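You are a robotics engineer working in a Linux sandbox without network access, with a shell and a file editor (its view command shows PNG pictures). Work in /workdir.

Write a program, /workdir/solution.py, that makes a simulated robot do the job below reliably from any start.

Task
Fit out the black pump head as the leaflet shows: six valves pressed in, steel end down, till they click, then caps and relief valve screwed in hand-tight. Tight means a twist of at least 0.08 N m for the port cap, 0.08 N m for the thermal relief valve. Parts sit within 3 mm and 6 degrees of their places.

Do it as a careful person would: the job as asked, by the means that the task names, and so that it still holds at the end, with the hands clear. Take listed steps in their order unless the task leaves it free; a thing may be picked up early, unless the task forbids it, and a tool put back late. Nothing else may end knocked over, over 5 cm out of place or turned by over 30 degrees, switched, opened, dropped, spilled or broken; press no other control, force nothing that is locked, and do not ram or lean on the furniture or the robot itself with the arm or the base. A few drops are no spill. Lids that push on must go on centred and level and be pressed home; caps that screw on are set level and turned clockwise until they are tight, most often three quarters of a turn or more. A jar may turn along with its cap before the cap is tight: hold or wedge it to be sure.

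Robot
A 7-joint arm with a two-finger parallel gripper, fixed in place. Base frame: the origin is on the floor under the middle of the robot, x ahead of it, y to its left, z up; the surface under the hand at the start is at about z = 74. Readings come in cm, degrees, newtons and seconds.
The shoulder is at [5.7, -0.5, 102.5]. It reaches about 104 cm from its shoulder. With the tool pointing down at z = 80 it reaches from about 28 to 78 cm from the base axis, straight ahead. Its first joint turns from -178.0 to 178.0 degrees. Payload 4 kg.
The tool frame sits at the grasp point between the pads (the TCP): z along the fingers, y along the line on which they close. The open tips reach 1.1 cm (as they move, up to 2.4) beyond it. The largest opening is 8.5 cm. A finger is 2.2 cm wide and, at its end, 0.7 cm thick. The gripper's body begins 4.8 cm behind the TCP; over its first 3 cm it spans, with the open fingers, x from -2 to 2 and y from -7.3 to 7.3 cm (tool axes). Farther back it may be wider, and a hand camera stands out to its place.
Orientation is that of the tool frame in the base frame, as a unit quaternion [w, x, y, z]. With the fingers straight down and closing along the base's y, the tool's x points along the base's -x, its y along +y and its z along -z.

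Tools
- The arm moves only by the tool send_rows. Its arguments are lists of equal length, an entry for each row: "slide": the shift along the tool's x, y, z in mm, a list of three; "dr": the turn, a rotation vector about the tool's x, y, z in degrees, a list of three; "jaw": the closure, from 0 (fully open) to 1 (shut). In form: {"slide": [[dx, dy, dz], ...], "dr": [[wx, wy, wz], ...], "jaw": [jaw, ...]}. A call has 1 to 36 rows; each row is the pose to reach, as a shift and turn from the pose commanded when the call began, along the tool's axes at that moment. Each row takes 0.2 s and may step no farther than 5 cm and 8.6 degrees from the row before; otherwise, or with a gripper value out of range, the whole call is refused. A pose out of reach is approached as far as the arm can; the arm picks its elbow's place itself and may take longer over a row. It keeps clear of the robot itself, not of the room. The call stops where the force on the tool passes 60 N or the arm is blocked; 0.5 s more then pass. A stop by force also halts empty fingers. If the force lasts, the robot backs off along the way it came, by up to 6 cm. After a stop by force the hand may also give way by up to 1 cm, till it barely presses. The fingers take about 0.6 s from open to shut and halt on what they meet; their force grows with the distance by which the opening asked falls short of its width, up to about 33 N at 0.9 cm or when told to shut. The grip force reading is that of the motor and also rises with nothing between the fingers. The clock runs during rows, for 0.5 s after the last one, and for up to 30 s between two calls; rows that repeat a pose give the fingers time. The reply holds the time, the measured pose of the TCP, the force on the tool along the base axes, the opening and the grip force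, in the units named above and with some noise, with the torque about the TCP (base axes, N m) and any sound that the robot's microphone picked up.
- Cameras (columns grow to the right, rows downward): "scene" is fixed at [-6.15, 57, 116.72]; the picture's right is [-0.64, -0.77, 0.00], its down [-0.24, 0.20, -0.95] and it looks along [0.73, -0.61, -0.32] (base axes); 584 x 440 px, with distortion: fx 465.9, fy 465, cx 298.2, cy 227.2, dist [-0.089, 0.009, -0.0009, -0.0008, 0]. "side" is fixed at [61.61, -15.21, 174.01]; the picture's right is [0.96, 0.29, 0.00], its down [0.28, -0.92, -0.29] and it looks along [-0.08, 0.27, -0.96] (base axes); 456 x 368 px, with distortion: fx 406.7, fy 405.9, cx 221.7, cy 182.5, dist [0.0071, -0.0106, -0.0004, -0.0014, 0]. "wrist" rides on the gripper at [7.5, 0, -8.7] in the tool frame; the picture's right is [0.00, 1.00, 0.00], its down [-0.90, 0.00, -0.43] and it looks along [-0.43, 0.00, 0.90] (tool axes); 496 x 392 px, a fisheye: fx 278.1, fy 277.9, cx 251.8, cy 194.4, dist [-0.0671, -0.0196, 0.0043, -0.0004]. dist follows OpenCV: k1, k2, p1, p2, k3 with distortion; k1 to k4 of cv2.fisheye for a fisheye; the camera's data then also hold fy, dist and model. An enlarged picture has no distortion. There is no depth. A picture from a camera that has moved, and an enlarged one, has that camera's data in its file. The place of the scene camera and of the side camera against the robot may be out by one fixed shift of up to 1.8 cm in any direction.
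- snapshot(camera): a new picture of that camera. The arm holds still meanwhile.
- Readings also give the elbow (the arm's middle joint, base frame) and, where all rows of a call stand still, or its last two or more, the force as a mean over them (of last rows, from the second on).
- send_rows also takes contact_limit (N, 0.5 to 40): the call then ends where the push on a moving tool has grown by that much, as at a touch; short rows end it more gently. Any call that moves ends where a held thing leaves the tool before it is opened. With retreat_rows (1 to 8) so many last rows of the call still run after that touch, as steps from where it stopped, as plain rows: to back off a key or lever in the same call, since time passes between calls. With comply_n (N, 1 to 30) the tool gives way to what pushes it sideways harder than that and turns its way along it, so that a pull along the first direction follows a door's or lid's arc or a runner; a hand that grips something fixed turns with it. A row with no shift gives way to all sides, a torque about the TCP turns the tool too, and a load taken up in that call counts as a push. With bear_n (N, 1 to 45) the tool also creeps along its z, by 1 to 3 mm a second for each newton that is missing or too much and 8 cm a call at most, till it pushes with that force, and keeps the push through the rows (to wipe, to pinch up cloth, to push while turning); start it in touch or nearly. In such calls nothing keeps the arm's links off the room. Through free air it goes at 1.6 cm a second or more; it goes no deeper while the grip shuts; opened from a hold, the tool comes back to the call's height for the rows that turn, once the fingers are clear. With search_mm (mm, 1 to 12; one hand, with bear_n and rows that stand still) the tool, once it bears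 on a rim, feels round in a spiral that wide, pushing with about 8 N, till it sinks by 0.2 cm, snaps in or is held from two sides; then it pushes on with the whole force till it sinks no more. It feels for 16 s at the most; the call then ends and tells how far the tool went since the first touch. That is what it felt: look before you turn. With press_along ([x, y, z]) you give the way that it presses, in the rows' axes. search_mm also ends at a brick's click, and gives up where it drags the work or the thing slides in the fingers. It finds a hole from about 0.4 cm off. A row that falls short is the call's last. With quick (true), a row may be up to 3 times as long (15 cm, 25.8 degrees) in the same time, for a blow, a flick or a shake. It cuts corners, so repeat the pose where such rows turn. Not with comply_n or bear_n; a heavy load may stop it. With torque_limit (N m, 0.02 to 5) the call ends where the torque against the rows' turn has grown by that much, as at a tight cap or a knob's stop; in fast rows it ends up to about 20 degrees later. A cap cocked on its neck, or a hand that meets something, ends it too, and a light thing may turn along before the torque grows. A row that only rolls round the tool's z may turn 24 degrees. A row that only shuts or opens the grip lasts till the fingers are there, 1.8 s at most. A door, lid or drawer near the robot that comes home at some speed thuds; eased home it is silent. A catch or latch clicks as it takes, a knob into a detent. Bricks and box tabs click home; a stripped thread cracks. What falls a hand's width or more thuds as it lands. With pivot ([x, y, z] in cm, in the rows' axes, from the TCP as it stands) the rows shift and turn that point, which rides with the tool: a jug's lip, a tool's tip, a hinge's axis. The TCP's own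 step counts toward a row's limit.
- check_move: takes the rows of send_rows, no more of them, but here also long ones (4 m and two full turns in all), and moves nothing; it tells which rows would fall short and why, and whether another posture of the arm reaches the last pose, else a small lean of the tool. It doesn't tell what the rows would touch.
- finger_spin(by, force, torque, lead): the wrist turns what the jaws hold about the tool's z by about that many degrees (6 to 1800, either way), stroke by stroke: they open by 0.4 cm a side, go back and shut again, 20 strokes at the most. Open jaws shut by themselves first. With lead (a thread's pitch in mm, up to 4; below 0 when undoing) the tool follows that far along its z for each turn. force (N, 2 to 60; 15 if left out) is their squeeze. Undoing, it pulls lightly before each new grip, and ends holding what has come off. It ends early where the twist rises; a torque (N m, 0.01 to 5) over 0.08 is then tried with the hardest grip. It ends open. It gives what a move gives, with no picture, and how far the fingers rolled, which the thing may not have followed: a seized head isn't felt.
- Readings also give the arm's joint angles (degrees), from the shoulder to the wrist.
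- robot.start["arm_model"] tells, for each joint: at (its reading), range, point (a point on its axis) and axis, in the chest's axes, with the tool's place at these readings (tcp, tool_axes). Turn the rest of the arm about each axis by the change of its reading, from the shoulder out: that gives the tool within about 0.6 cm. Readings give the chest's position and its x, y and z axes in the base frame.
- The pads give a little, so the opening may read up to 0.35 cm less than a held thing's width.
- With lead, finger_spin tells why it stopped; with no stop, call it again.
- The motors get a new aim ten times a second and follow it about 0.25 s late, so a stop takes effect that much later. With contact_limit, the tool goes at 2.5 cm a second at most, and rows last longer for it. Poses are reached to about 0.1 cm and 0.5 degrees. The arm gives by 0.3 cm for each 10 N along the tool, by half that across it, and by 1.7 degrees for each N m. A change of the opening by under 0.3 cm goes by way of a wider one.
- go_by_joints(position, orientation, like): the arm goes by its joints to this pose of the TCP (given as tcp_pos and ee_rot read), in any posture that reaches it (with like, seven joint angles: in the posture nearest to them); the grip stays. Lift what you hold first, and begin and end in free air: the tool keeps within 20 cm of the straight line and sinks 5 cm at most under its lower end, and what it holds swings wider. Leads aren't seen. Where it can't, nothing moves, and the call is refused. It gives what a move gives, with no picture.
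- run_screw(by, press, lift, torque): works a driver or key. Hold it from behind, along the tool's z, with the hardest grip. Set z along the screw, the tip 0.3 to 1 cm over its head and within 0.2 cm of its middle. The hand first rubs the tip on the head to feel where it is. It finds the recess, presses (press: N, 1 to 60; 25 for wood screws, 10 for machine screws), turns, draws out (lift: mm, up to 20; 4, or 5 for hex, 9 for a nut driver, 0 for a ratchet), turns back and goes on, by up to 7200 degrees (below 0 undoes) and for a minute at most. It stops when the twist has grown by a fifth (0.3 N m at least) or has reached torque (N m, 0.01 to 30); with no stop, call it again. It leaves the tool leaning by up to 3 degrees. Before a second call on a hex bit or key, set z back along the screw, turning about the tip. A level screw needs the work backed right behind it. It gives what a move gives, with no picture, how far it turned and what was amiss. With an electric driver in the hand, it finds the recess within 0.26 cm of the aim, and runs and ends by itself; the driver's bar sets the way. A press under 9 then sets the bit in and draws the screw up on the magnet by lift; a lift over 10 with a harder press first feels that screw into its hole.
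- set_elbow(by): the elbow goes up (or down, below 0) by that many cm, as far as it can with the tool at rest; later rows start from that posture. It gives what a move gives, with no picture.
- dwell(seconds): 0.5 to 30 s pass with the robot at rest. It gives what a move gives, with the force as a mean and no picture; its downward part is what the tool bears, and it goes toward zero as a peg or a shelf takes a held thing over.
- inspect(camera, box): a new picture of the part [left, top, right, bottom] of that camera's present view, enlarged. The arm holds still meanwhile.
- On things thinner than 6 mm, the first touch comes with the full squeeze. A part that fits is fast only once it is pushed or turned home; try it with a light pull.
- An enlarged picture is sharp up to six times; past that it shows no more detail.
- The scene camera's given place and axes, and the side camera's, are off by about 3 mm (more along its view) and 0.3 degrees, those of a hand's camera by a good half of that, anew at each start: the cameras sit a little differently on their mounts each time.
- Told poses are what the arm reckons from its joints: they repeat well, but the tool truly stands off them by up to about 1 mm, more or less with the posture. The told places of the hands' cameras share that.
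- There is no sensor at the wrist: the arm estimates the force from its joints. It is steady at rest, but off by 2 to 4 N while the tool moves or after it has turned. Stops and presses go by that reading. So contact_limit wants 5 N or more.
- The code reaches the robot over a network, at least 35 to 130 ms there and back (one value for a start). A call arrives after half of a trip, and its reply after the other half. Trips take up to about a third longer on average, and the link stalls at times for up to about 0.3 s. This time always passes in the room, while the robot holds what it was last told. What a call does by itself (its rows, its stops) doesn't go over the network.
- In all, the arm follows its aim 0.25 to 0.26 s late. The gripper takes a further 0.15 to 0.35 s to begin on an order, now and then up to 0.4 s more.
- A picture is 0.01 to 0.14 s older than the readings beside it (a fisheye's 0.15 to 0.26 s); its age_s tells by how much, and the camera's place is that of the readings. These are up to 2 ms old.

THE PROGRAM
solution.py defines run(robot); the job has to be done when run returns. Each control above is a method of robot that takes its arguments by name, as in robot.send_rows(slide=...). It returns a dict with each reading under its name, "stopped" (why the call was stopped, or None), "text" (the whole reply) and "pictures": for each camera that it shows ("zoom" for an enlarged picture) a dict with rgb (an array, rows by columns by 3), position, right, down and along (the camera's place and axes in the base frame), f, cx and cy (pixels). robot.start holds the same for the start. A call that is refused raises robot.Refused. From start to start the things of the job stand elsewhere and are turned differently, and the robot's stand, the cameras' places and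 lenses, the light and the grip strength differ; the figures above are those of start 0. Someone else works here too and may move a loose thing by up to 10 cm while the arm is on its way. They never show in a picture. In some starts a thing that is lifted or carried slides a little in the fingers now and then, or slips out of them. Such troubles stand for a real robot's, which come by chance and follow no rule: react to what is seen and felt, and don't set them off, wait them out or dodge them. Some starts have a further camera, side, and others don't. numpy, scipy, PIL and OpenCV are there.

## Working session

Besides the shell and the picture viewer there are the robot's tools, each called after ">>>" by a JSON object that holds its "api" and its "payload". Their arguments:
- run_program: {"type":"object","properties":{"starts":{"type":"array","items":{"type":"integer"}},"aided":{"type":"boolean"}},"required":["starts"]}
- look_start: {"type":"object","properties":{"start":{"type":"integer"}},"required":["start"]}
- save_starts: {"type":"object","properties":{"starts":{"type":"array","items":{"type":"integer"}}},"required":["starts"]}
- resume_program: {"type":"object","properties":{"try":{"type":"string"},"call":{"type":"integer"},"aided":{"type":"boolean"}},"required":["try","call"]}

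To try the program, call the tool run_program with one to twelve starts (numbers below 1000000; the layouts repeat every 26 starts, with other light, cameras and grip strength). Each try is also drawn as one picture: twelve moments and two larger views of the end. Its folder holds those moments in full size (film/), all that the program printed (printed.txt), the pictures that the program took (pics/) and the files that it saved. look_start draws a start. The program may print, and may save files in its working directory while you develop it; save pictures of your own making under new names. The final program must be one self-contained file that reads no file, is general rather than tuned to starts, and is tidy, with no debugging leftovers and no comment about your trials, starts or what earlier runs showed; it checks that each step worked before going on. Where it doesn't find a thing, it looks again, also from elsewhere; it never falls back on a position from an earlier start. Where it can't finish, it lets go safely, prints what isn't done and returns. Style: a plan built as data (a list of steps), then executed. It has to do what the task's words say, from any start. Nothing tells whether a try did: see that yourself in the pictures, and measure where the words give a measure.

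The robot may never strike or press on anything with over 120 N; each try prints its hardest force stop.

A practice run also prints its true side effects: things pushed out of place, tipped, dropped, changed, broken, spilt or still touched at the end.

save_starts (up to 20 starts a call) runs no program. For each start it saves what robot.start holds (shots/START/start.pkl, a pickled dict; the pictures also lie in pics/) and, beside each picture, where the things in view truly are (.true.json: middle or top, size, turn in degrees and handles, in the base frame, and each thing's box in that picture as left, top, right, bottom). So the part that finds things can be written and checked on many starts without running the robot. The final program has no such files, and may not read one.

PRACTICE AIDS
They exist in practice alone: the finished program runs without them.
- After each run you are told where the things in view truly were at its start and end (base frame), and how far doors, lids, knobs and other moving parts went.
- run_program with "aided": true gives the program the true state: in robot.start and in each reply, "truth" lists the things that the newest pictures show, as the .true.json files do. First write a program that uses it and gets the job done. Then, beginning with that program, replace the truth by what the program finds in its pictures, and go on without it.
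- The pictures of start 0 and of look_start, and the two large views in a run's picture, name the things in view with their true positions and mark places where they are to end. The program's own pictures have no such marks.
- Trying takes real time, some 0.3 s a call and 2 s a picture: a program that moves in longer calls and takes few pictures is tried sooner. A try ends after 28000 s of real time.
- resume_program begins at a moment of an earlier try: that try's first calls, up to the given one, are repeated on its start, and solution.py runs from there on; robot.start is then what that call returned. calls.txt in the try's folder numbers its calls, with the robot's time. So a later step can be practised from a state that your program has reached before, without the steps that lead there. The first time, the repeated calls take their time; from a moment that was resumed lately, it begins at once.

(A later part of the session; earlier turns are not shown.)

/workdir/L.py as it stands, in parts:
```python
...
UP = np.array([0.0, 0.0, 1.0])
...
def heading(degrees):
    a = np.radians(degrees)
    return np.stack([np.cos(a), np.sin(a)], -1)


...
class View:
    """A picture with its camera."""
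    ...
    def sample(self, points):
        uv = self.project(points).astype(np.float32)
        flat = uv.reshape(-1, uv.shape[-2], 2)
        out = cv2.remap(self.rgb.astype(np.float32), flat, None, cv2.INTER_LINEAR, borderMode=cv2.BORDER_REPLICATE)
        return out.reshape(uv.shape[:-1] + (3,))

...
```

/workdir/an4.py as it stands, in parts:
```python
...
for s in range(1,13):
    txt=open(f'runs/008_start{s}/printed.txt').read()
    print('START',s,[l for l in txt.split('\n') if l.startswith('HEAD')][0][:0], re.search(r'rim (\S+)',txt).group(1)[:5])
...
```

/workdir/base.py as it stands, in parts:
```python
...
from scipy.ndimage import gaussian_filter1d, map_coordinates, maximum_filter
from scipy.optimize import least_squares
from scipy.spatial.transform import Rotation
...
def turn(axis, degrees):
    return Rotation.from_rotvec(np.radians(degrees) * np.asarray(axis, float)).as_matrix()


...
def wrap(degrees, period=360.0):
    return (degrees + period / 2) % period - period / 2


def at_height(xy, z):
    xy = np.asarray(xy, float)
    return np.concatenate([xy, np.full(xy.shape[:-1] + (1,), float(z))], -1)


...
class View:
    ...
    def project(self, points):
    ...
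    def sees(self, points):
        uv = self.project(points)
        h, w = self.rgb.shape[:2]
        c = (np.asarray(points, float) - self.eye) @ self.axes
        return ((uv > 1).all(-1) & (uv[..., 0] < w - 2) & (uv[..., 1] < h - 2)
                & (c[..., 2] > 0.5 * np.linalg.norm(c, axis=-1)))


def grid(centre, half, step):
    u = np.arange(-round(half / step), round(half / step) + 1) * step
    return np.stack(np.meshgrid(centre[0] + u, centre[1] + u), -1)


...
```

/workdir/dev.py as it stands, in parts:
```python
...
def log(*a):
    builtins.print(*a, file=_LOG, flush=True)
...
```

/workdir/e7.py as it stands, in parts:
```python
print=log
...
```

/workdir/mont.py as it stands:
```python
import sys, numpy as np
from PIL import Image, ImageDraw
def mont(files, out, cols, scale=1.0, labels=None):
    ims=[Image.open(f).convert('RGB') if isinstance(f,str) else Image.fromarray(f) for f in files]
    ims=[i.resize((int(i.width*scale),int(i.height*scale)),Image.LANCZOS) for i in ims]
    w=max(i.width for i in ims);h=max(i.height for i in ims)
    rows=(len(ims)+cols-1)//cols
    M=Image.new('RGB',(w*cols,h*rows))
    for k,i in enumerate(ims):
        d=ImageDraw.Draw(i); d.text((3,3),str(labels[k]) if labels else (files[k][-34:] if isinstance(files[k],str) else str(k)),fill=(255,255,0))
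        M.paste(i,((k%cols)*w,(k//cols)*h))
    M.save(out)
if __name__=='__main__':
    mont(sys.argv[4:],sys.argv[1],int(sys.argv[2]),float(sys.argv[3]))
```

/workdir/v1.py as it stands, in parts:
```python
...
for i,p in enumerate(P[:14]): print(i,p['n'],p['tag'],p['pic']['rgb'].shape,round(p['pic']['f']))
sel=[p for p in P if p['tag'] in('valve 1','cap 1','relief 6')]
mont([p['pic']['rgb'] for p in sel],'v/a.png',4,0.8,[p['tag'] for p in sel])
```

```bash
cd /workdir && grep -E "==|  T |put err|stopped|heard| w=0.0| w=[12]\.[0-9]* g=2" runs/010_start7/log.txt | sed -e "s/'name': //; s/'size.*'yaw'/yaw/; s/'foot_top_z.*//; s/; the commanded.*//; s/ F=\[[^]]*\]//" | awk '/== port/{p=1} p' | cut -c1-150 | grep -vE "^  #[0-9]+ send_rows t.*g=2" | head -70; python - <<'E'
import pickle
from mont import mont
P=pickle.load(open('runs/010_start7/pics.pkl','rb'))
sel=[p for p in P if p['tag']!='head' and p['pic']['f']>400 and p['tag'] not in('check valve up','check valve lying')]
mont([p['pic']['rgb'] for p in sel],'v/a.png',6,0.65,[p['tag']+str(p['n']) for p in sel])
E
```

```text
== port cap
   T {'port cap', 'centre': [41.8, -19.3, 75.1], yaw: 38.0, 'tilt': 0, 
   T {'port cap', 'centre': [41.8, -19.3, 75.1], yaw: 38.0, 'tilt': 0, 
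   T {'port cap', 'centre': [41.9, -43.1, 80.6], yaw: -50.0, 'tilt': 90, 
  #116 send_rows{'contact_limit': 6} t=188.4 p=[43.56, -41.65, 76.69] w=2.67 g=25.9 q=[-2, 83, 53, 61, 0, 74, -112] stopped in row 6: CONTACT
   put err [-0.00047431  0.04355639 -0.035     ]
   T {'port cap', 'centre': [41.9, -43.0, 75.6], yaw: -50.0, 'tilt': 90, 
   T {'port cap', 'centre': [42.4, -43.6, 75.3], yaw: 40.0, 'tilt': 90, 
   T {'port cap', 'centre': [42.7, -43.5, 75.4], yaw: 40.0, 'tilt': 87, 
   T {'port cap', 'centre': [41.9, -44.2, 79.7], yaw: -140.0, 'tilt': 177, 
  #138 send_rows{'contact_limit': 6} t=224.4 p=[43.9, -42.31, 76.8] w=2.24 g=25.7 q=[-5, 81, 47, 60, 8, 74, -117] stopped in row 5: CONTACT
   put err [-0.06047431 -0.01644361  0.475     ]
   T {'port cap', 'centre': [41.8, -44.1, 75.2], yaw: -140.0, 'tilt': 178, 
   T {'port cap', 'centre': [41.8, -44.1, 75.1], yaw: -139.0, 'tilt': 180, 
  #154 send_rows t=246.4 p=[44.53, -43.33, 77.63] w=0.0 g=19.3 q=[-28, 92, 44, 7, -2, 118, -124]  
   T {'port cap', 'centre': [41.4, -44.0, 75.1], yaw: -136.0, 'tilt': 180, 
  #155 send_rows t=247.4 p=[44.0, -43.45, 82.59] w=0.0 g=19.5 q=[-25, 85, 44, 18, -1, 114, -121]  
  #156 send_rows t=250.9 p=[41.17, -43.75, 83.62] w=0.0 g=19.7 q=[-69, 53, 0, 74, -36, 70, -50]  
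   T {'port cap', 'centre': [41.4, -44.0, 75.1], yaw: -136.0, 'tilt': 180, 
  #157 send_rows t=251.7 p=[41.59, -43.6, 79.65] w=0.0 g=19.3 q=[-69, 57, 0, 74, -37, 66, -47]  
  #158 send_rows{'contact_limit': 6} t=253.7 p=[41.66, -43.69, 78.72] w=0.0 g=19.4 q=[-69, 58, 0, 74, -37, 65, -47] stopped in row 6: CONTACT
   put err [0.56094027 0.06427557 1.1348403 ]
   T {'port cap', 'centre': [41.4, -44.0, 75.1], yaw: -136.0, 'tilt': 180, 
   T {'port cap', 'centre': [41.5, -43.9, 75.1], yaw: -136.0, 'tilt': 180, 
   T {'port cap', 'centre': [41.3, -44.0, 75.1], yaw: -139.0, 'tilt': 180, 
  #173 send_rows t=275.1 p=[43.19, -42.52, 79.51] w=0.0 g=15.1 q=[0, 82, 60, 63, -4, 73, -107] stopped in row 2: the held thing left the tool;meas 
  #174 send_rows t=278.5 p=[41.17, -20.25, 82.13] w=0.0 g=15.3 q=[-43, 39, 11, 108, -42, 56, -35]  
   T {'port cap', 'centre': [42.7, -31.7, 75.1], yaw: -168.0, 'tilt': 0, 
  #175 send_rows t=279.3 p=[41.13, -20.28, 78.1] w=0.0 g=15.0 q=[-44, 44, 9, 108, -45, 52, -30]  
  #176 send_rows{'contact_limit': 6} t=281.1 p=[41.18, -20.35, 76.62] w=0.0 g=15.2 q=[-45, 46, 9, 108, -46, 50, -29]  
   put err [-0.06241593 -0.01572489 -0.6151597 ]
   T {'port cap', 'centre': [42.7, -31.7, 75.1], yaw: -168.0, 'tilt': 0, 
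   T {'port cap', 'centre': [42.7, -31.7, 75.1], yaw: -168.0, 'tilt': 0, 
== thermal relief valve
   T {'thermal relief valve', 'centre': [45.6, -13.2, 76.1], yaw: 42.0, 'tilt': 0, 
   T {'thermal relief valve', 'centre': [45.5, -13.2, 76.2], yaw: 42.0, 'tilt': 1, 
   T {'thermal relief valve', 'centre': [41.5, -43.4, 80.1], yaw: -49.0, 'tilt': 90, 
  #202 send_rows{'contact_limit': 6} t=317.0 p=[43.43, -41.8, 76.4] w=1.67 g=25.9 q=[-1, 85, 57, 61, -3, 74, -111] stopped in row 6: CONTACT
   put err [-0.13047431 -0.10644361  0.025     ]
   T {'thermal relief valve', 'centre': [41.9, -43.1, 76.3], yaw: -106.0, 'tilt': 153, 
   T {'thermal relief valve', 'centre': [41.9, -42.9, 76.3], yaw: -106.0, 'tilt': 154, 
   T {'thermal relief valve', 'centre': [40.8, -43.1, 76.1], yaw: 21.0, 'tilt': 180, 
   T {'thermal relief valve', 'centre': [40.8, -43.1, 76.1], yaw: 20.0, 'tilt': 180, 
  #224 send_rows{'contact_limit': 6} t=353.4 p=[45.19, -14.24, 78.69] w=0.0 g=21.3 q=[-20, 47, 31, 107, -57, 64, -21]  
   put err [-0.03843237  0.07470288 -0.2951597 ]
   T {'thermal relief valve', 'centre': [40.8, -43.1, 76.1], yaw: 20.0, 'tilt': 180, 
   T {'thermal relief valve', 'centre': [40.8, -43.1, 76.1], yaw: 20.0, 'tilt': 180, 
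```

View /workdir/v/a.png

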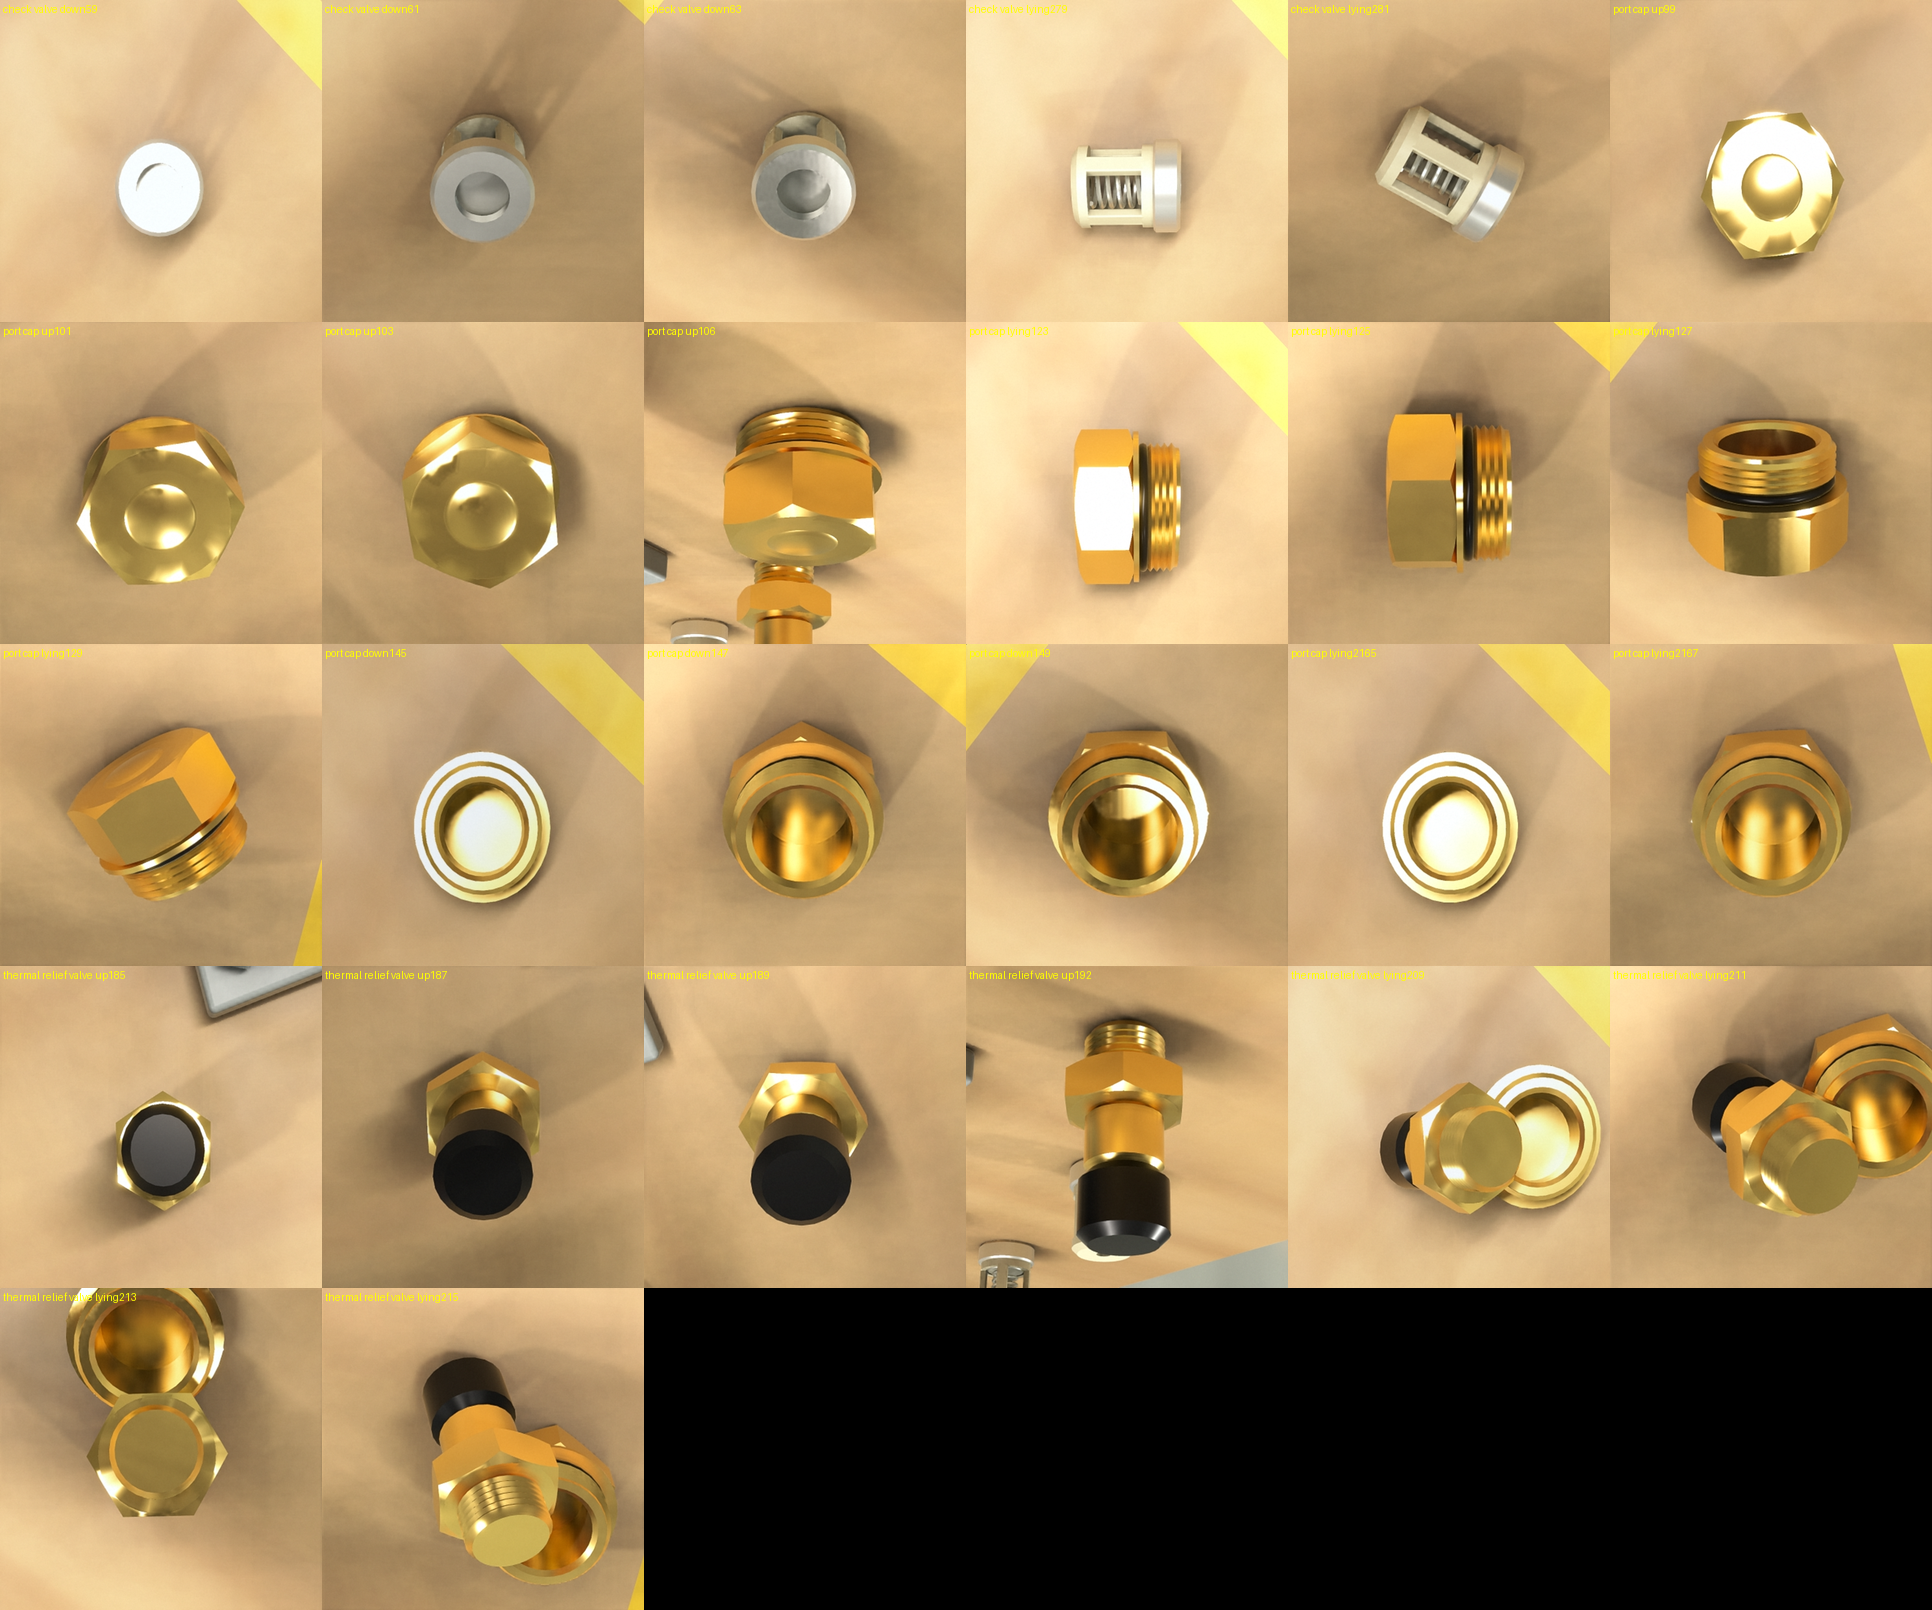

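```bash
cd /workdir && cat > prof.py <<'E'
import pickle,re
from L import *
from mont import mont
P={p['n']:p for p in pickle.load(open('runs/010_start7/pics.pkl','rb'))}
l=[l for l in open('runs/010_start7/log.txt') if l.startswith('HEAD')][0]
m=np.array(eval(re.findall(r'\[.*?\]',l)[1]))
print([(n,p['tag']) for n,p in P.items() if 'valve l' in p['tag'] or 'valve up' in p['tag']])
def side(n,c,axis,L):
    v=View(P[n]['pic'],m);axis=np.array(axis,float);c=np.array(c,float)
    u=np.cross(axis,v.eye-c);u/=np.linalg.norm(u)
    s=np.arange(-1.8,1.8,.008);t=np.arange(-L,L,.008)
    im=np.ascontiguousarray(v.sample(c+s[None,:,None]*u-t[:,None,None]*axis).astype(np.uint8))
    for k in np.arange(-2.5,2.6,.5):
        cv2.line(im,(int((k+1.8)/.008),0),(int((k+1.8)/.008),2000),(0,0,255),1);cv2.line(im,(0,int((k+L)/.008)),(2000,int((k+L)/.008)),(0,0,255),1)
    return im
h=lambda a:[*heading(a),0]
ims=[side(79,[42,-43,74.9],h(41),2.6),side(125,[42.4,-43.6,75.35],h(40),2.6),side(106,[41.8,-19.3,75.15],UP,2.6),side(192,[45.6,-13.2,76.2],UP,2.6)]
mont(ims,'v/a.png',4)
E
python prof.py
```

```text
[(17, 'check valve up'), (19, 'check valve up'), (21, 'check valve up'), (35, 'check valve up'), (37, 'check valve lying'), (39, 'check valve lying'), (41, 'check valve lying'), (43, 'check valve lying'), (57, 'check valve lying'), (79, 'check valve lying2'), (81, 'check valve lying2'), (95, 'check valve lying2'), (97, 'check valve lying2'), (185, 'thermal relief valve up'), (187, 'thermal relief valve up'), (189, 'thermal relief valve up'), (192, 'thermal relief valve up'), (207, 'thermal relief valve up'), (209, 'thermal relief valve lying'), (211, 'thermal relief valve lying'), (213, 'thermal relief valve lying'), (215, 'thermal relief valve lying'), (229, 'thermal relief valve lying')]
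```

View /workdir/v/a.png

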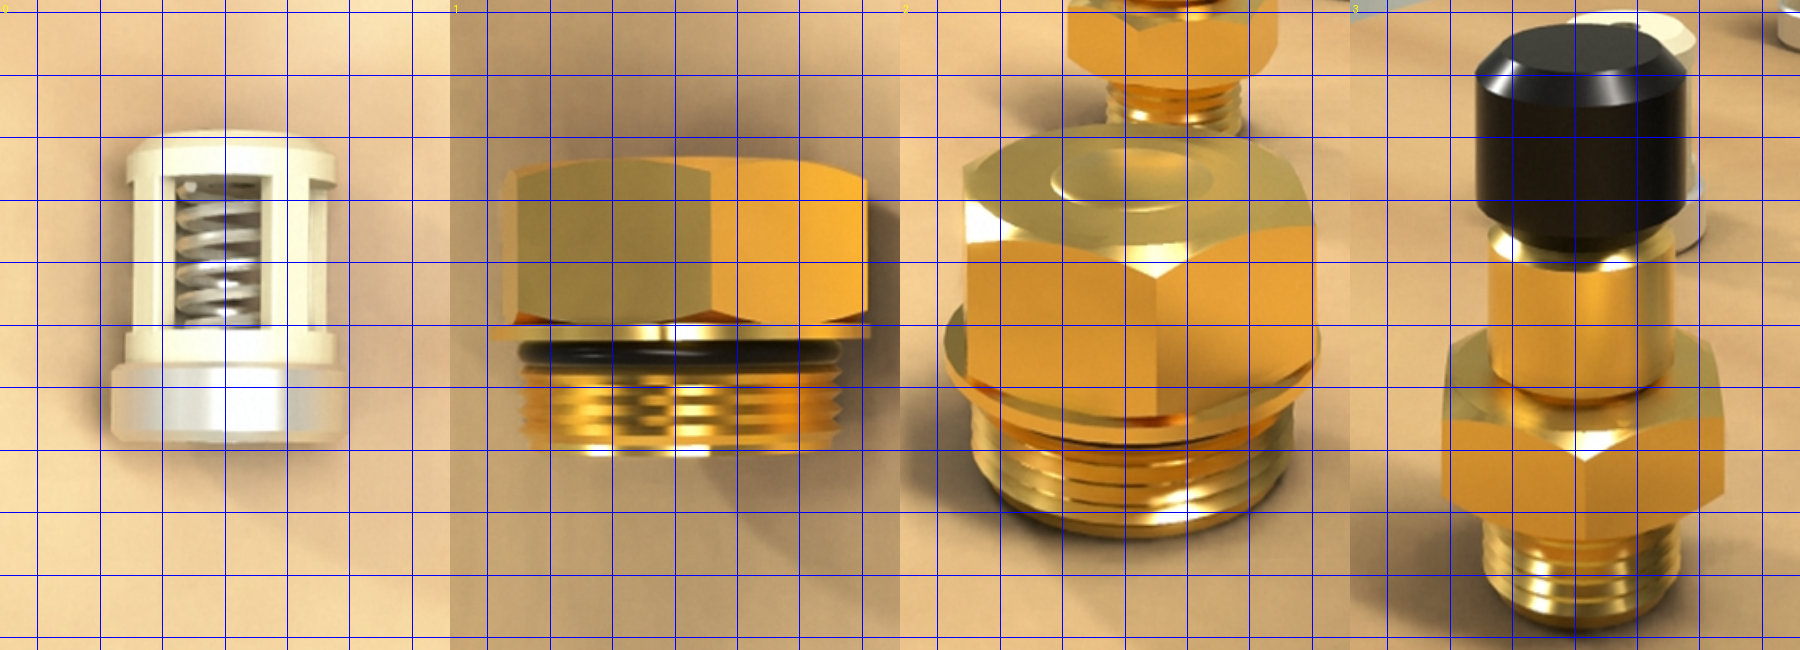

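```bash
cd /workdir && cat > shape.py <<'E'


PALE, BRASS, BLACK, PLAIN = range(4)


class Shape:
    """A turned part. Each rim of its profile is (height, radius, bevel of a hexagon or 0, stuff up to the next)."""

    def __init__(self, profile, sides=48):
        z, r, bevel, stuff = np.array(profile, float).T
        self.height = z[-1]
        self.z, self.r = z - self.height / 2, r
        self.hexagon = bool(bevel.any())
        angles = np.arange(sides) * 360 / sides
        out = r[:, None] * np.where(bevel[:, None], 1 / np.cos(np.radians(wrap(angles, 60))), 1)
        self.radius = out.max()
        rims = np.dstack([out[..., None] * heading(angles), self.z[:, None] + bevel[:, None] * (out - r[:, None])])
        self.rims, self.chords = (rims + np.roll(rims, -1, 1)) / 2, np.roll(rims, -1, 1) - rims
        rows = [(i, (k + 0.5) / n, n) for i in range(len(z) - 1)
                for n in [int(np.hypot(z[i + 1] - z[i], r[i + 1] - r[i]) / 0.15) + 1] for k in range(n)]
        self.band, share, count = (np.array(column) for column in zip(*rows))
        self.slants = (rims[self.band + 1] - rims[self.band]) / count[:, None, None]
        self.skin = rims[self.band] + self.slants * (share * count)[:, None, None]
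        self.normals = np.cross(np.roll(self.skin, -1, 1) - self.skin, self.slants + np.roll(self.slants, -1, 1)) / 2
        self.stuff = stuff[self.band].astype(int)

    def visible(self, points, eye):
        toward = unit(eye - points)
        way = points[:, None] + toward[:, None] * np.geomspace(0.06, 4, 14)[:, None]
        inside = np.hypot(way[..., 0], way[..., 1]) < np.interp(way[..., 2], self.z, self.r, 0, 0) - 0.02
        return ~inside.any(1)

    def aspect(self, eye):
        """What shows from `eye`: edge points with their strokes, and skin points with their areas and stuffs."""
        facing = np.sum(self.normals * unit(eye - self.skin), -1)
        front = facing > 0
        shown = np.zeros(self.rims.shape[:2], bool)
        for side in (0, 1):
            np.logical_or.at(shown, self.band + side, front)
        limb = front != np.roll(front, 1, 1)
        points, strokes = np.r_[self.rims[shown], self.skin[limb]], np.r_[self.chords[shown], self.slants[limb]]
        keep = self.visible(points, eye)
        front[:, 1::2] = False
        front[front] = self.visible(self.skin[front], eye)
        return points[keep], strokes[keep], self.skin[front], facing[front], self.stuff[np.nonzero(front)[0]]


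def unit(v):
    return v / np.maximum(np.linalg.norm(v, axis=-1, keepdims=True), 1e-9)


SHAPES = {
    'valve': Shape([(0, 0.48, 0, PALE), (0, 0.89, 0, PLAIN), (0.06, 0.95, 0, PLAIN), (0.56, 0.95, 0, PLAIN),
                    (0.6, 0.84, 0, PALE), (0.85, 0.84, 0, PLAIN), (2.02, 0.84, 0, PALE), (2.24, 0.84, 0, PALE),
                    (2.4, 0.67, 0, PALE), (2.4, 0.18, 0, PALE)]),
    'cap': Shape([(0, 0.93, 0, BRASS), (0, 1.19, 0, BRASS), (0.1, 1.29, 0, BRASS), (0.62, 1.29, 0, BLACK),
                  (0.85, 1.29, 0, BRASS), (0.85, 1.52, 0, BRASS), (0.97, 1.52, 0, BRASS), (0.97, 1.35, 0.53, BRASS),
                  (2.2, 1.35, -0.53, BRASS), (2.2, 0.63, 0, BRASS)]),
    'relief': Shape([(0, 0.01, 0, BRASS), (0, 0.69, 0, BRASS), (0.1, 0.79, 0, BRASS), (0.9, 0.79, 0, BRASS),
                     (0.9, 1.1, 0.53, BRASS), (1.8, 1.1, -0.53, BRASS), (1.8, 0.73, 0, BRASS), (2.95, 0.73, 0, BLACK),
                     (3.15, 0.85, 0, BLACK), (4.12, 0.85, 0, BLACK), (4.3, 0.64, 0, BLACK), (4.3, 0.01, 0, BLACK)]),
}


class Clues:
    """A picture's edges, as doubled directions, and how much each pixel looks like each stuff."""

    def __init__(self, view, wood):
        self.view = view
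        light = np.log(cv2.GaussianBlur(view.rgb.astype(np.float32), (0, 0), 1.2) + 10)
        slopes = cv2.Sobel(light, -1, 1, 0) / 8 + 1j * cv2.Sobel(light, -1, 0, 1) / 8
        slope = np.take_along_axis(slopes, np.abs(slopes).argmax(-1)[..., None], -1)[..., 0]
        size = np.abs(slope)
        ridge = cv2.Canny(*(np.int16(part * 2e4) for part in (slope.real, slope.imag)), 1, 1, L2gradient=True) > 0
        floor = 0.004 + 1.5 * np.percentile(size, 30)
        edge = ridge * np.clip(size / floor - 1, 0, 1) * (slope / (size + 1e-9)) ** 2
        self.thin = np.dstack([edge.real, edge.imag]).astype(np.float32)
        red, green, blue = np.moveaxis(light - wood, -1, 0)
        black = np.clip(-2 * red - 1.4, 0, 1)
        brass = np.clip(5 * (green - blue) - 0.5, 0, 1) * (1 - black)
        pale = np.clip(10 * (green - red) - 0.4, 0, 1) * (1 - brass) * (1 - black)
        glare = view.rgb[..., 1] > 248
        self.stuffs = np.dstack([np.maximum(pale, 0.6 * glare), np.maximum(brass, 0.6 * glare), black,
                                 np.full_like(black, 0.5)]).astype(np.float32)
        self.blurred = {}

    def scale(self, point):
        return self.view.picture['f'] / ((point - self.view.eye) @ self.view.axes[:, 2])

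    def edges(self, blur, point):
        """The edges widened by about `blur` cm at the distance of `point`."""
        pixels = max(1.0, round(2 * blur * self.scale(point)) / 2)
        if pixels not in self.blurred:
            wide = cv2.GaussianBlur(self.thin, (0, 0), pixels) * 2.5 * pixels
            self.blurred[pixels] = wide / np.maximum(1, np.linalg.norm(wide, axis=-1, keepdims=True) ** 0.7)
        return self.blurred[pixels]


def pick_pixels(image, pixels):
    return np.stack([map_coordinates(layer, pixels[:, ::-1].T, order=1) for layer in np.moveaxis(image, -1, 0)], -1)


def sketch(shape, centre, rot, view, clear=None):
    """The edges and skin of a part as they should show in a view."""
    points, strokes, skin, areas, stuffs = shape.aspect((view.eye - centre) @ rot)
    if clear is not None:
        keep = clear(centre + points @ rot.T)
        points, strokes = points[keep], strokes[keep]
    pixels = view.project(centre + points @ rot.T)
    along = (view.project(centre + (points + strokes) @ rot.T) - pixels) @ [1, 1j]
    doubled = -along ** 2 / (np.abs(along) + 1e-9) / np.abs(along).sum()
    return points, pixels, np.c_[doubled.real, doubled.imag], view.project(centre + skin @ rot.T), \
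        np.eye(4)[stuffs] * areas[:, None] / areas.sum()


def agreement(shape, centre, rot, clues, clear=None):
    """How well edges and colours agree with a pose, each from 0 to about 1."""
    out = []
    for clue in clues:
        _, pixels, doubled, skin, stuffs = sketch(shape, centre, rot, clue.view, clear)
        out.append([np.sum(pick_pixels(clue.edges(0.025, centre), pixels) * doubled),
                    np.sum(pick_pixels(clue.stuffs, skin) * stuffs)])
    return np.mean(out, 0)


def scan(shape, rots, places, clues, cell=0.06):
    """For each orientation, the best of `places`: a list of (score, centre, rot)."""
    middle = places.mean(0)
    prepared = []
    for clue in clues:
        shrink = 1 / (cell * clue.scale(middle))
        layers = np.dstack([clue.edges(0.07, middle), 0.5 * clue.stuffs])
        layers = cv2.warpAffine(layers, np.diag([shrink, shrink, 1])[:2],
                                tuple(int(n * shrink) for n in layers.shape[1::-1]))
        size = [next_fast_len(n + 40, True) for n in layers.shape[:2]]
        shifts = np.round((clue.view.project(places) - clue.view.project(middle)) * shrink).astype(int)
        prepared.append((clue.view, shrink, size, rfft2(np.moveaxis(layers, -1, 0), size), shifts))
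    found = []
    for rot in rots:
        total = 0
        for view, shrink, size, spectrum, shifts in prepared:
            _, pixels, doubled, skin, stuffs = sketch(shape, middle, rot, view)
            stamp = np.zeros((*size, 6), np.float32)
            for at, layers, weights in ((pixels, stamp[..., :2], doubled), (skin, stamp[..., 2:], stuffs)):
                at = np.round(at * shrink).astype(int)
                np.add.at(layers, (at[:, 1] % size[0], at[:, 0] % size[1]), weights)
            match = irfft2(np.sum(spectrum * rfft2(np.moveaxis(stamp, -1, 0)).conj(), 0), size)
            total = total + match[shifts[:, 1] % size[0], shifts[:, 0] % size[1]]
        found.append((total.max() / len(clues), places[total.argmax()], rot))
    return sorted(found, key=lambda f: -f[0])


def polish(shape, centre, rot, clues, freedoms, clear=None, blurs=(0.07, 0.035, 0.018)):
    """Slide and turn a pose along `freedoms` (rows of shift and turn) till the edges agree best."""
    for blur in blurs:
        drawn = [(clue.view, clue.edges(blur, centre), *sketch(shape, centre, rot, clue.view, clear)[:3:2])
                 for clue in clues]

        def posed(x):
            step = blur * x @ freedoms
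            return centre + step[:3], Rotation.from_rotvec(step[3:]).as_matrix() @ rot

        def misfit(x):
            c, r = posed(x)
            return 0.001 * x @ x - np.mean([np.sum(pick_pixels(edges, view.project(c + points @ r.T)) * doubled)
                                            for view, edges, points, doubled in drawn])

        centre, rot = posed(minimize(misfit, np.zeros(len(freedoms)), method='L-BFGS-B',
                                     options={'eps': 0.02, 'maxiter': 12, 'ftol': 1e-4}).x)
    return centre, rot
E
sed -i 's/^from scipy.optimize import least_squares/from scipy.fft import irfft2, next_fast_len, rfft2\nfrom scipy.optimize import least_squares, minimize/' base.py
cat > ld.py <<'E'
import pickle,re,time
exec(open('base.py').read()+open('arm.py').read()+open('shape.py').read())
from mont import mont
NAME={'check valve':'valve','port cap':'cap','thermal relief valve':'relief'}
def load(run):
    import os
    P=pickle.load(open(f'runs/{run}/pics.pkl','rb'))
    f=f'runs/{run}/log.txt' if os.path.exists(f'runs/{run}/log.txt') else f'runs/{run}/printed.txt'
    l=[l for l in open(f) if l.startswith('HEAD')][0]
    h,m=[np.array(eval(x)) for x in re.findall(r'\[.*?\]',l)[:2]]
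    rim=float(l.split()[-1])
    v=View(P[0]['pic'],m);pts=at_height(grid(h[:2],14,.5),74)
    wood=np.log(np.median(v.sample(pts)[v.sees(pts)],0)+10)
    return P,h,m,rim,wood
def draw(shape,c,rot,view,im=None,col=(255,0,0),clear=None):
    im=view.rgb.copy() if im is None else im
    for p in sketch(shape,c,rot,view,clear)[1]: cv2.circle(im,(int(p[0]*16),int(p[1]*16)),16,col,-1,cv2.LINE_AA,4)
    return im
E
cat > t4.py <<'E'
from ld import *
ims=[]
for s in (1,5,9):
    P,h,m,rim,wood=load(f'008_start{s}');print(wood,np.exp(wood))
    for tag in ('valve 1','cap 1','relief 6'):
        ps=[p for p in P if p['tag']==tag][:2];k=tag.split()[0];S=SHAPES[k]
        t=min([t for t in ps[1]['truth'] if NAME.get(t['name'])==k],key=lambda t:np.linalg.norm(np.subtract(t['centre'],ps[1]['tcp'])))
        t0=time.time();cl=[Clues(View(p['pic'],m),wood) for p in ps];t1=time.time()
        places=at_height(grid(np.array(t['centre'][:2])+[.3,-.4],1.2,.06),rim-5.8+S.height/2).reshape(-1,3)
        sc,c,r=scan(S,[turn(UP,y) for y in (range(0,60,10) if S.hexagon else [0])],places,cl[1:])[0];t2=time.time()
        c,r=polish(S,c,r,cl[1:],np.eye(6)[[0,1,5] if S.hexagon else [0,1]]);t3=time.time()
        print(tag,round(sc,2),(c-t['centre']).round(2),round(wrap(np.degrees(np.arctan2(r[1,0],r[0,0]))-t['yaw'],60),1),agreement(S,c,r,cl[1:]).round(2),np.round([t1-t0,t2-t1,t3-t2],2))
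        if s==1: ims+=[draw(S,c,r,cl[1].view),np.uint8(255*np.clip(np.linalg.norm(cl[1].thin,axis=-1),0,1))[...,None].repeat(3,-1),np.uint8(255*cl[1].stuffs[...,:3])]
mont(ims,'v/a.png',3,1)
E
python t4.py
```

```text
[5.290366  5.1158104 4.828501 ] [198.41608  166.63576  125.023445]
valve 1 1.3 [-0.08 -0.08  0.03] 15.0 [0.83 0.52] [0.06 0.02 0.03]
cap 1 1.48 [-0.04 -0.09  0.03] -0.0 [0.89 0.93] [0.05 0.02 0.02]
relief 6 1.28 [-0.03 -0.13  0.08] -29.9 [0.8 0.9] [0.04 0.02 0.03]
[5.1772413 5.0689044 4.831745 ] [177.19331  159.00003  125.429665]
valve 1 1.32 [-0.12  0.    0.  ] 1.0 [0.84 0.56] [0.06 0.02 0.02]
cap 1 1.46 [-0.14  0.03  0.  ] 0.5 [0.86 0.95] [0.04 0.02 0.02]
relief 6 1.28 [-0.09  0.    0.05] 29.3 [0.78 0.93] [0.04 0.02 0.03]
[4.9774203 4.804693  4.514288 ] [145.0996  122.08203  91.31252]
valve 1 1.36 [-0.06 -0.13  0.01] 24.0 [0.85 0.64] [0.04 0.01 0.02]
cap 1 1.4 [-0.05 -0.14  0.01] -0.4 [0.84 0.96] [0.04 0.02 0.02]
relief 6 1.31 [ 0.04 -0.08  0.06] 29.5 [0.83 0.91] [0.04 0.02 0.04]
```

View /workdir/v/a.png

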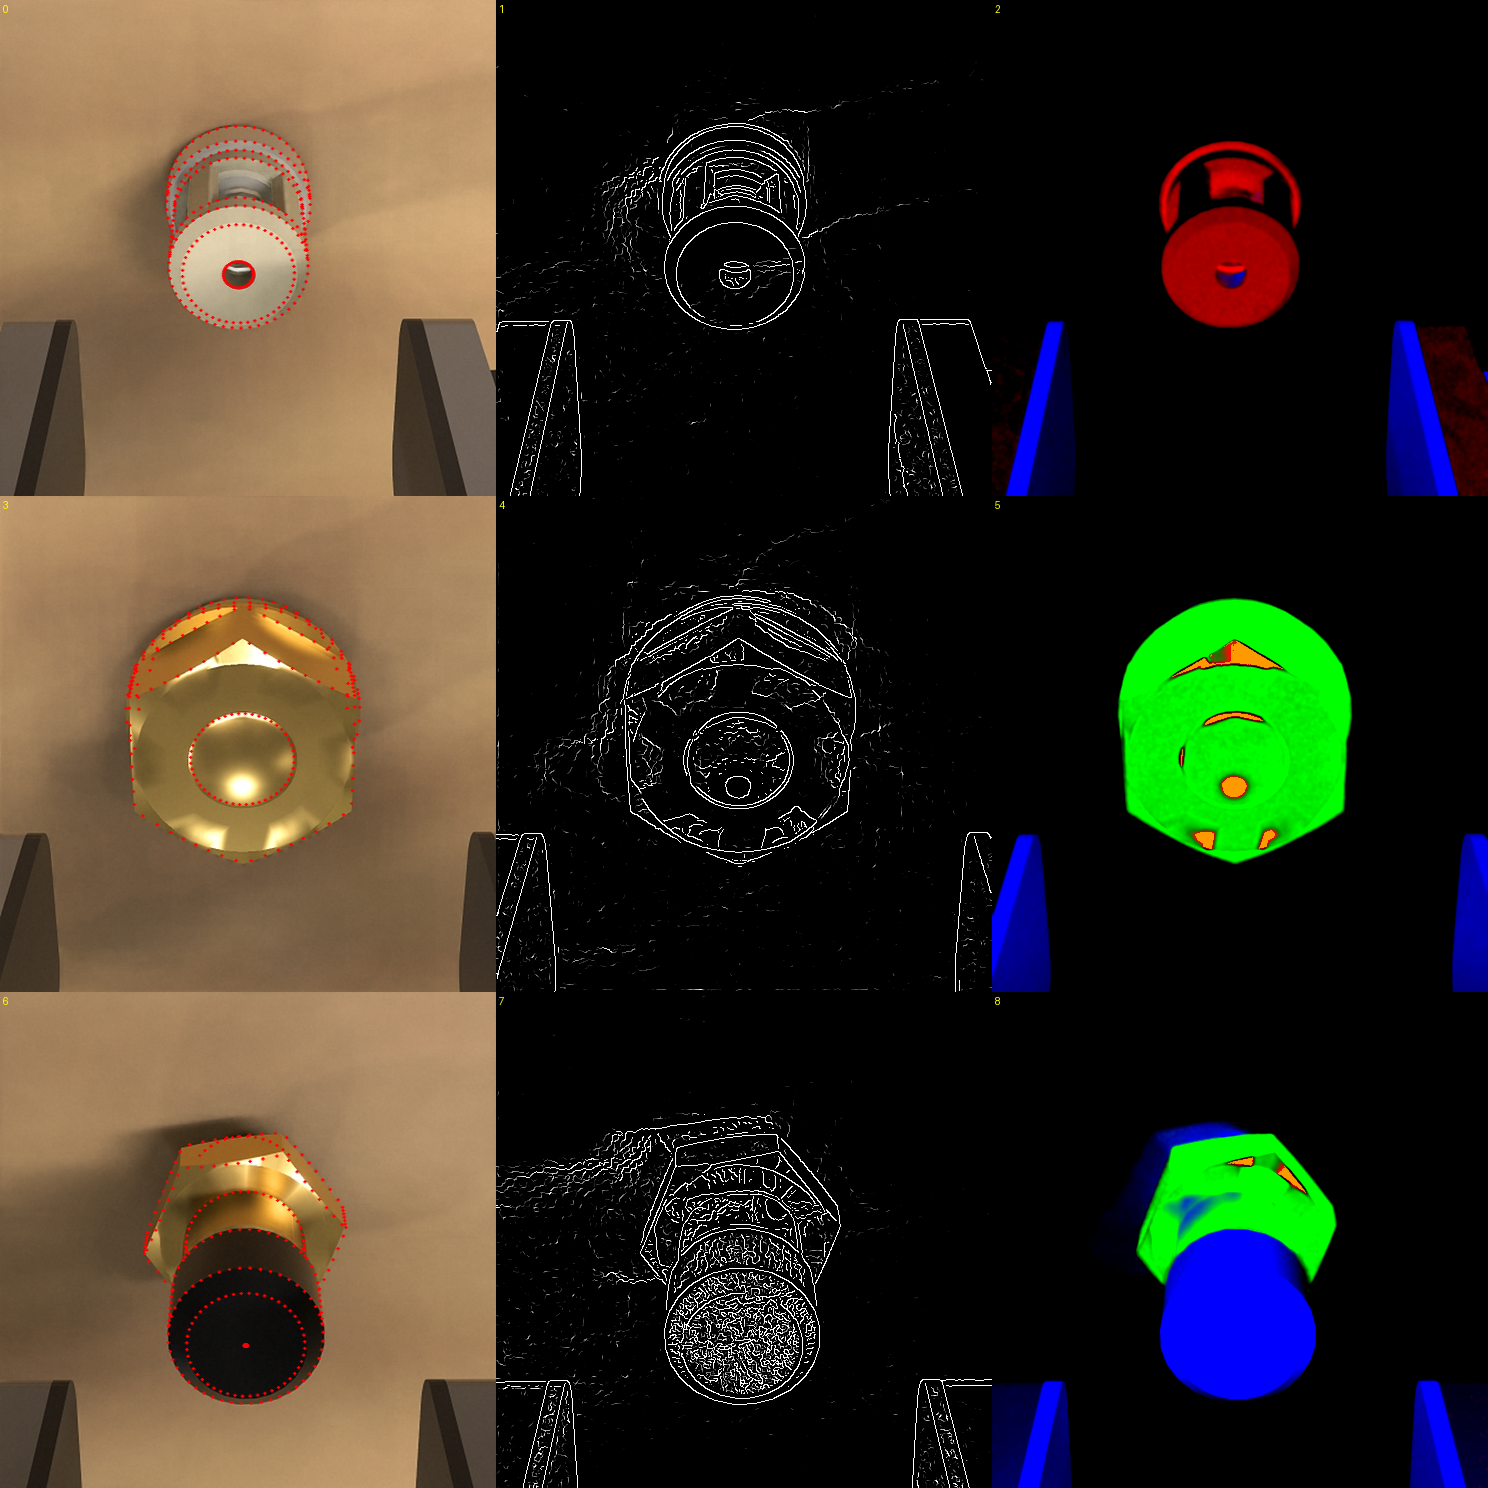

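```bash
cd /workdir && python - <<'E'
s=open('shape.py').read()
s=s.replace("""        light = np.log(cv2.GaussianBlur(view.rgb.astype(np.float32), (0, 0), 1.2) + 10)
        slopes""","""        smooth = cv2.GaussianBlur(view.rgb.astype(np.float32), (0, 0), 1.2)
        light = np.log(smooth + 50)
        slopes""").replace("floor = 0.004 +","floor = 0.003 +").replace("np.moveaxis(light - wood, -1, 0)","np.moveaxis(np.log(smooth + 10) - wood, -1, 0)")
s=s.replace("        self.height = z[-1]\n","        self.height = z[-1]\n        self.profile = profile\n")
open('shape.py','w').write(s)
E
cat > t5.py <<'E'
from ld import *
import sys
for k in SHAPES:
    S=SHAPES[k];D=[]
    for s in (1,2,4,5,7,9,11):
        P,h,m,rim,wood=load(f'008_start{s}')
        for tag in ([k+' 1',k+' 2'] if k!='relief' else ['relief 6']):
            ps=[p for p in P if p['tag']==tag][:2]
            t=min([t for t in ps[1]['truth'] if NAME.get(t['name'])==k],key=lambda t:np.linalg.norm(np.subtract(t['centre'],ps[1]['tcp'])))
            cl=[Clues(View(p['pic'],m),wood) for p in ps]
            places=at_height(grid(np.array(t['centre'][:2]),.5,.06),rim-5.8+S.height/2).reshape(-1,3)
            sc,c,r=scan(S,[turn(UP,y) for y in (range(0,60,10) if S.hexagon else [0])],places,cl[1:])[0]
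            c,r=polish(S,c,r,cl,np.eye(6)[[0,1,2,5] if S.hexagon else [0,1,2]])
            for x in cl: x.thin=x.thin;x.stuffs=None
            D.append([c,r,cl,rim])
    print(k,'z - expected',np.round([d[0][2]-(d[3]-5.8+S.height/2) for d in D],2))
    if 1:
      P,h,m,rim,wood=load('010_start7');P={p['n']:p for p in P}
      for kk,ns,c0,ax in (('valve',(37,39,41,43),None,None),('valve',(59,61,63),None,-UP),('cap',(99,101,103,106),None,UP),('cap',(123,125,127,129),None,None),('cap',(145,147,149),None,-UP),('relief',(185,187,189,192),None,UP),('relief',(209,211,213,215),None,None)):
        if kk!=k: continue
        cl=[Clues(View(P[n]['pic'],m),wood) for n in ns]
        t=min([t for t in P[ns[0]]['truth'] if NAME.get(t['name'])==k],key=lambda t:np.linalg.norm(np.subtract(t['centre'],P[ns[1]]['tcp'])))
        places=at_height(grid(np.array(t['centre'][:2]),.5,.06),t['centre'][2]+.05).reshape(-1,3)
        rots=[turn(UP,y)@turn([0,1,0],t['tilt'])@turn(UP,sp) for y in (range(0,360,10) if ax is None else [0]) for sp in (range(0,60,15) if S.hexagon else [0])]
        sc,c,r=scan(S,rots,places,cl[:2])[0];c,r=polish(S,c,r,cl,np.eye(6))
        print(ns,sc,(c-t['centre']).round(2),np.degrees(np.arccos(r[2,2])).round(1),t['tilt'],agreement(S,c,r,cl))
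        D+= [[c,r,cl,rim]]*2
    # per-rim offsets
    prof=np.array(S.profile,float)
    for i in range(len(prof)):
        best=[];n=0
        dz,dr=np.meshgrid(np.arange(-.12,.121,.02),np.arange(-.06,.061,.01));tot=np.zeros(dz.size)
        for c,r,cl,_ in D:
            for x in cl:
                pts,px,db,_,_=sketch(S,c,r,x.view)
                sel=np.linalg.norm(pts[:,None]-S.rims[i],axis=-1).min(1)<1e-6
                if sel.sum()<4: continue
                q=pts[sel];rad=unit(q*[1,1,0]);Q=q+dz.reshape(-1,1,1)*UP+dr.reshape(-1,1,1)*rad
                e=pick_pixels(x.edges(.015,c),x.view.project(c+Q.reshape(-1,3)@r.T)).reshape(dz.size,-1,2)
                tot+=(e*db[sel]).sum((1,2));n+=np.linalg.norm(db[sel],axis=1).sum()
        if n: j=tot.argmax();print('  ',prof[i,:3],'dz %.2f dr %.2f'%(dz.flat[j],dr.flat[j]),'%.2f -> %.2f'%(tot[dz.size//2]/n,tot[j]/n),'w %.1f'%n)
E
python t5.py
```

```text
valve z - expected [-0.   -0.01  0.08  0.01  0.05 -0.03  0.   -0.    0.1  -0.02  0.04  0.09
  0.13  0.07]
(37, 39, 41, 43) 1.0600479 [0.1  0.03 0.11] 94.3 94 [0.64974742 0.47579974]
(59, 61, 63) 1.4390515 [0.12 0.09 0.04] 179.4 180 [0.82542928 0.78409344]
   [0.   0.48 0.  ] dz -0.02 dr 0.01 0.39 -> 0.47 w 1.5
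   [0.   0.89 0.  ] dz -0.02 dr -0.02 0.48 -> 0.65 w 2.9
   [0.06 0.95 0.  ] dz 0.00 dr 0.00 0.63 -> 0.63 w 5.2
   [0.56 0.95 0.  ] dz -0.02 dr 0.00 0.54 -> 0.58 w 5.1
   [0.6  0.84 0.  ] dz 0.00 dr 0.00 0.72 -> 0.72 w 3.3
   [0.85 0.84 0.  ] dz 0.00 dr 0.01 0.53 -> 0.57 w 3.3
   [2.02 0.84 0.  ] dz 0.00 dr -0.01 0.48 -> 0.52 w 3.7
   [2.24 0.84 0.  ] dz 0.00 dr 0.00 0.71 -> 0.71 w 7.0
   [2.4  0.67 0.  ] dz 0.00 dr 0.03 0.26 -> 0.69 w 5.4
   [2.4  0.18 0.  ] dz 0.00 dr 0.01 0.64 -> 0.71 w 1.4
cap z - expected [ 0.04 -0.02  0.08  0.04  0.02 -0.02 -0.05 -0.04  0.    0.05  0.02  0.04
  0.05  0.06]
(99, 101, 103, 106) 1.2848232 [0.12 0.06 0.06] 0.1 0 [0.75734253 0.84939249]
(123, 125, 127, 129) 1.3485415 [0.14 0.03 0.04] 89.5 90 [0.68639842 0.87953106]
(145, 147, 149) 1.4170923 [0.14 0.11 0.1 ] 179.5 180 [0.76961216 0.68714796]
   [0.   0.93 0.  ] dz 0.10 dr -0.02 0.32 -> 0.61 w 1.1
   [0.   1.19 0.  ] dz -0.02 dr 0.01 0.57 -> 0.64 w 2.1
   [0.1  1.29 0.  ] dz 0.04 dr 0.01 0.46 -> 0.50 w 3.5
   [0.62 1.29 0.  ] dz 0.08 dr -0.02 0.51 -> 0.62 w 1.2
   [0.85 1.29 0.  ] dz 0.08 dr -0.05 0.53 -> 0.71 w 0.5
   [0.85 1.52 0.  ] dz 0.00 dr 0.00 0.67 -> 0.67 w 6.2
   [0.97 1.52 0.  ] dz -0.12 dr 0.00 0.50 -> 0.56 w 8.7
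   [0.97 1.35 0.53] dz 0.00 dr -0.01 0.43 -> 0.43 w 6.6
   [ 2.2   1.35 -0.53] dz 0.00 dr 0.00 0.65 -> 0.65 w 12.6
   [2.2  0.63 0.  ] dz 0.02 dr 0.02 0.50 -> 0.60 w 5.0
relief z - expected [ 0.09  0.02 -0.03 -0.04  0.05  0.09  0.11]
(185, 187, 189, 192) 1.2533455 [0.19 0.04 0.09] 0.4 0 [0.60221212 0.74180027]
(209, 211, 213, 215) 1.2530527 [0.16 0.05 0.04] 154.5 154 [0.67069936 0.8944305 ]
   [0.   0.01 0.  ] dz 0.12 dr 0.06 -0.00 -> 0.01 w 0.0
   [0.   0.69 0.  ] dz 0.00 dr 0.01 0.51 -> 0.58 w 1.4
   [0.1  0.79 0.  ] dz 0.02 dr 0.01 0.37 -> 0.44 w 2.0
   [0.9  0.79 0.  ] dz -0.06 dr 0.02 0.36 -> 0.52 w 0.7
   [0.9  1.1  0.53] dz 0.04 dr 0.00 0.56 -> 0.59 w 4.4
   [ 1.8   1.1  -0.53] dz -0.08 dr 0.00 0.47 -> 0.60 w 5.7
   [1.8  0.73 0.  ] dz 0.02 dr 0.02 0.45 -> 0.51 w 1.6
   [2.95 0.73 0.  ] dz -0.12 dr 0.03 0.21 -> 0.54 w 0.5
   [3.15 0.85 0.  ] dz -0.02 dr 0.00 0.60 -> 0.62 w 2.4
   [4.12 0.85 0.  ] dz 0.00 dr 0.00 0.74 -> 0.74 w 5.4
   [4.3  0.64 0.  ] dz 0.02 dr 0.02 0.41 -> 0.64 w 3.9
   [4.3  0.01 0.  ] dz -0.04 dr -0.05 0.00 -> 0.01 w 0.1
```

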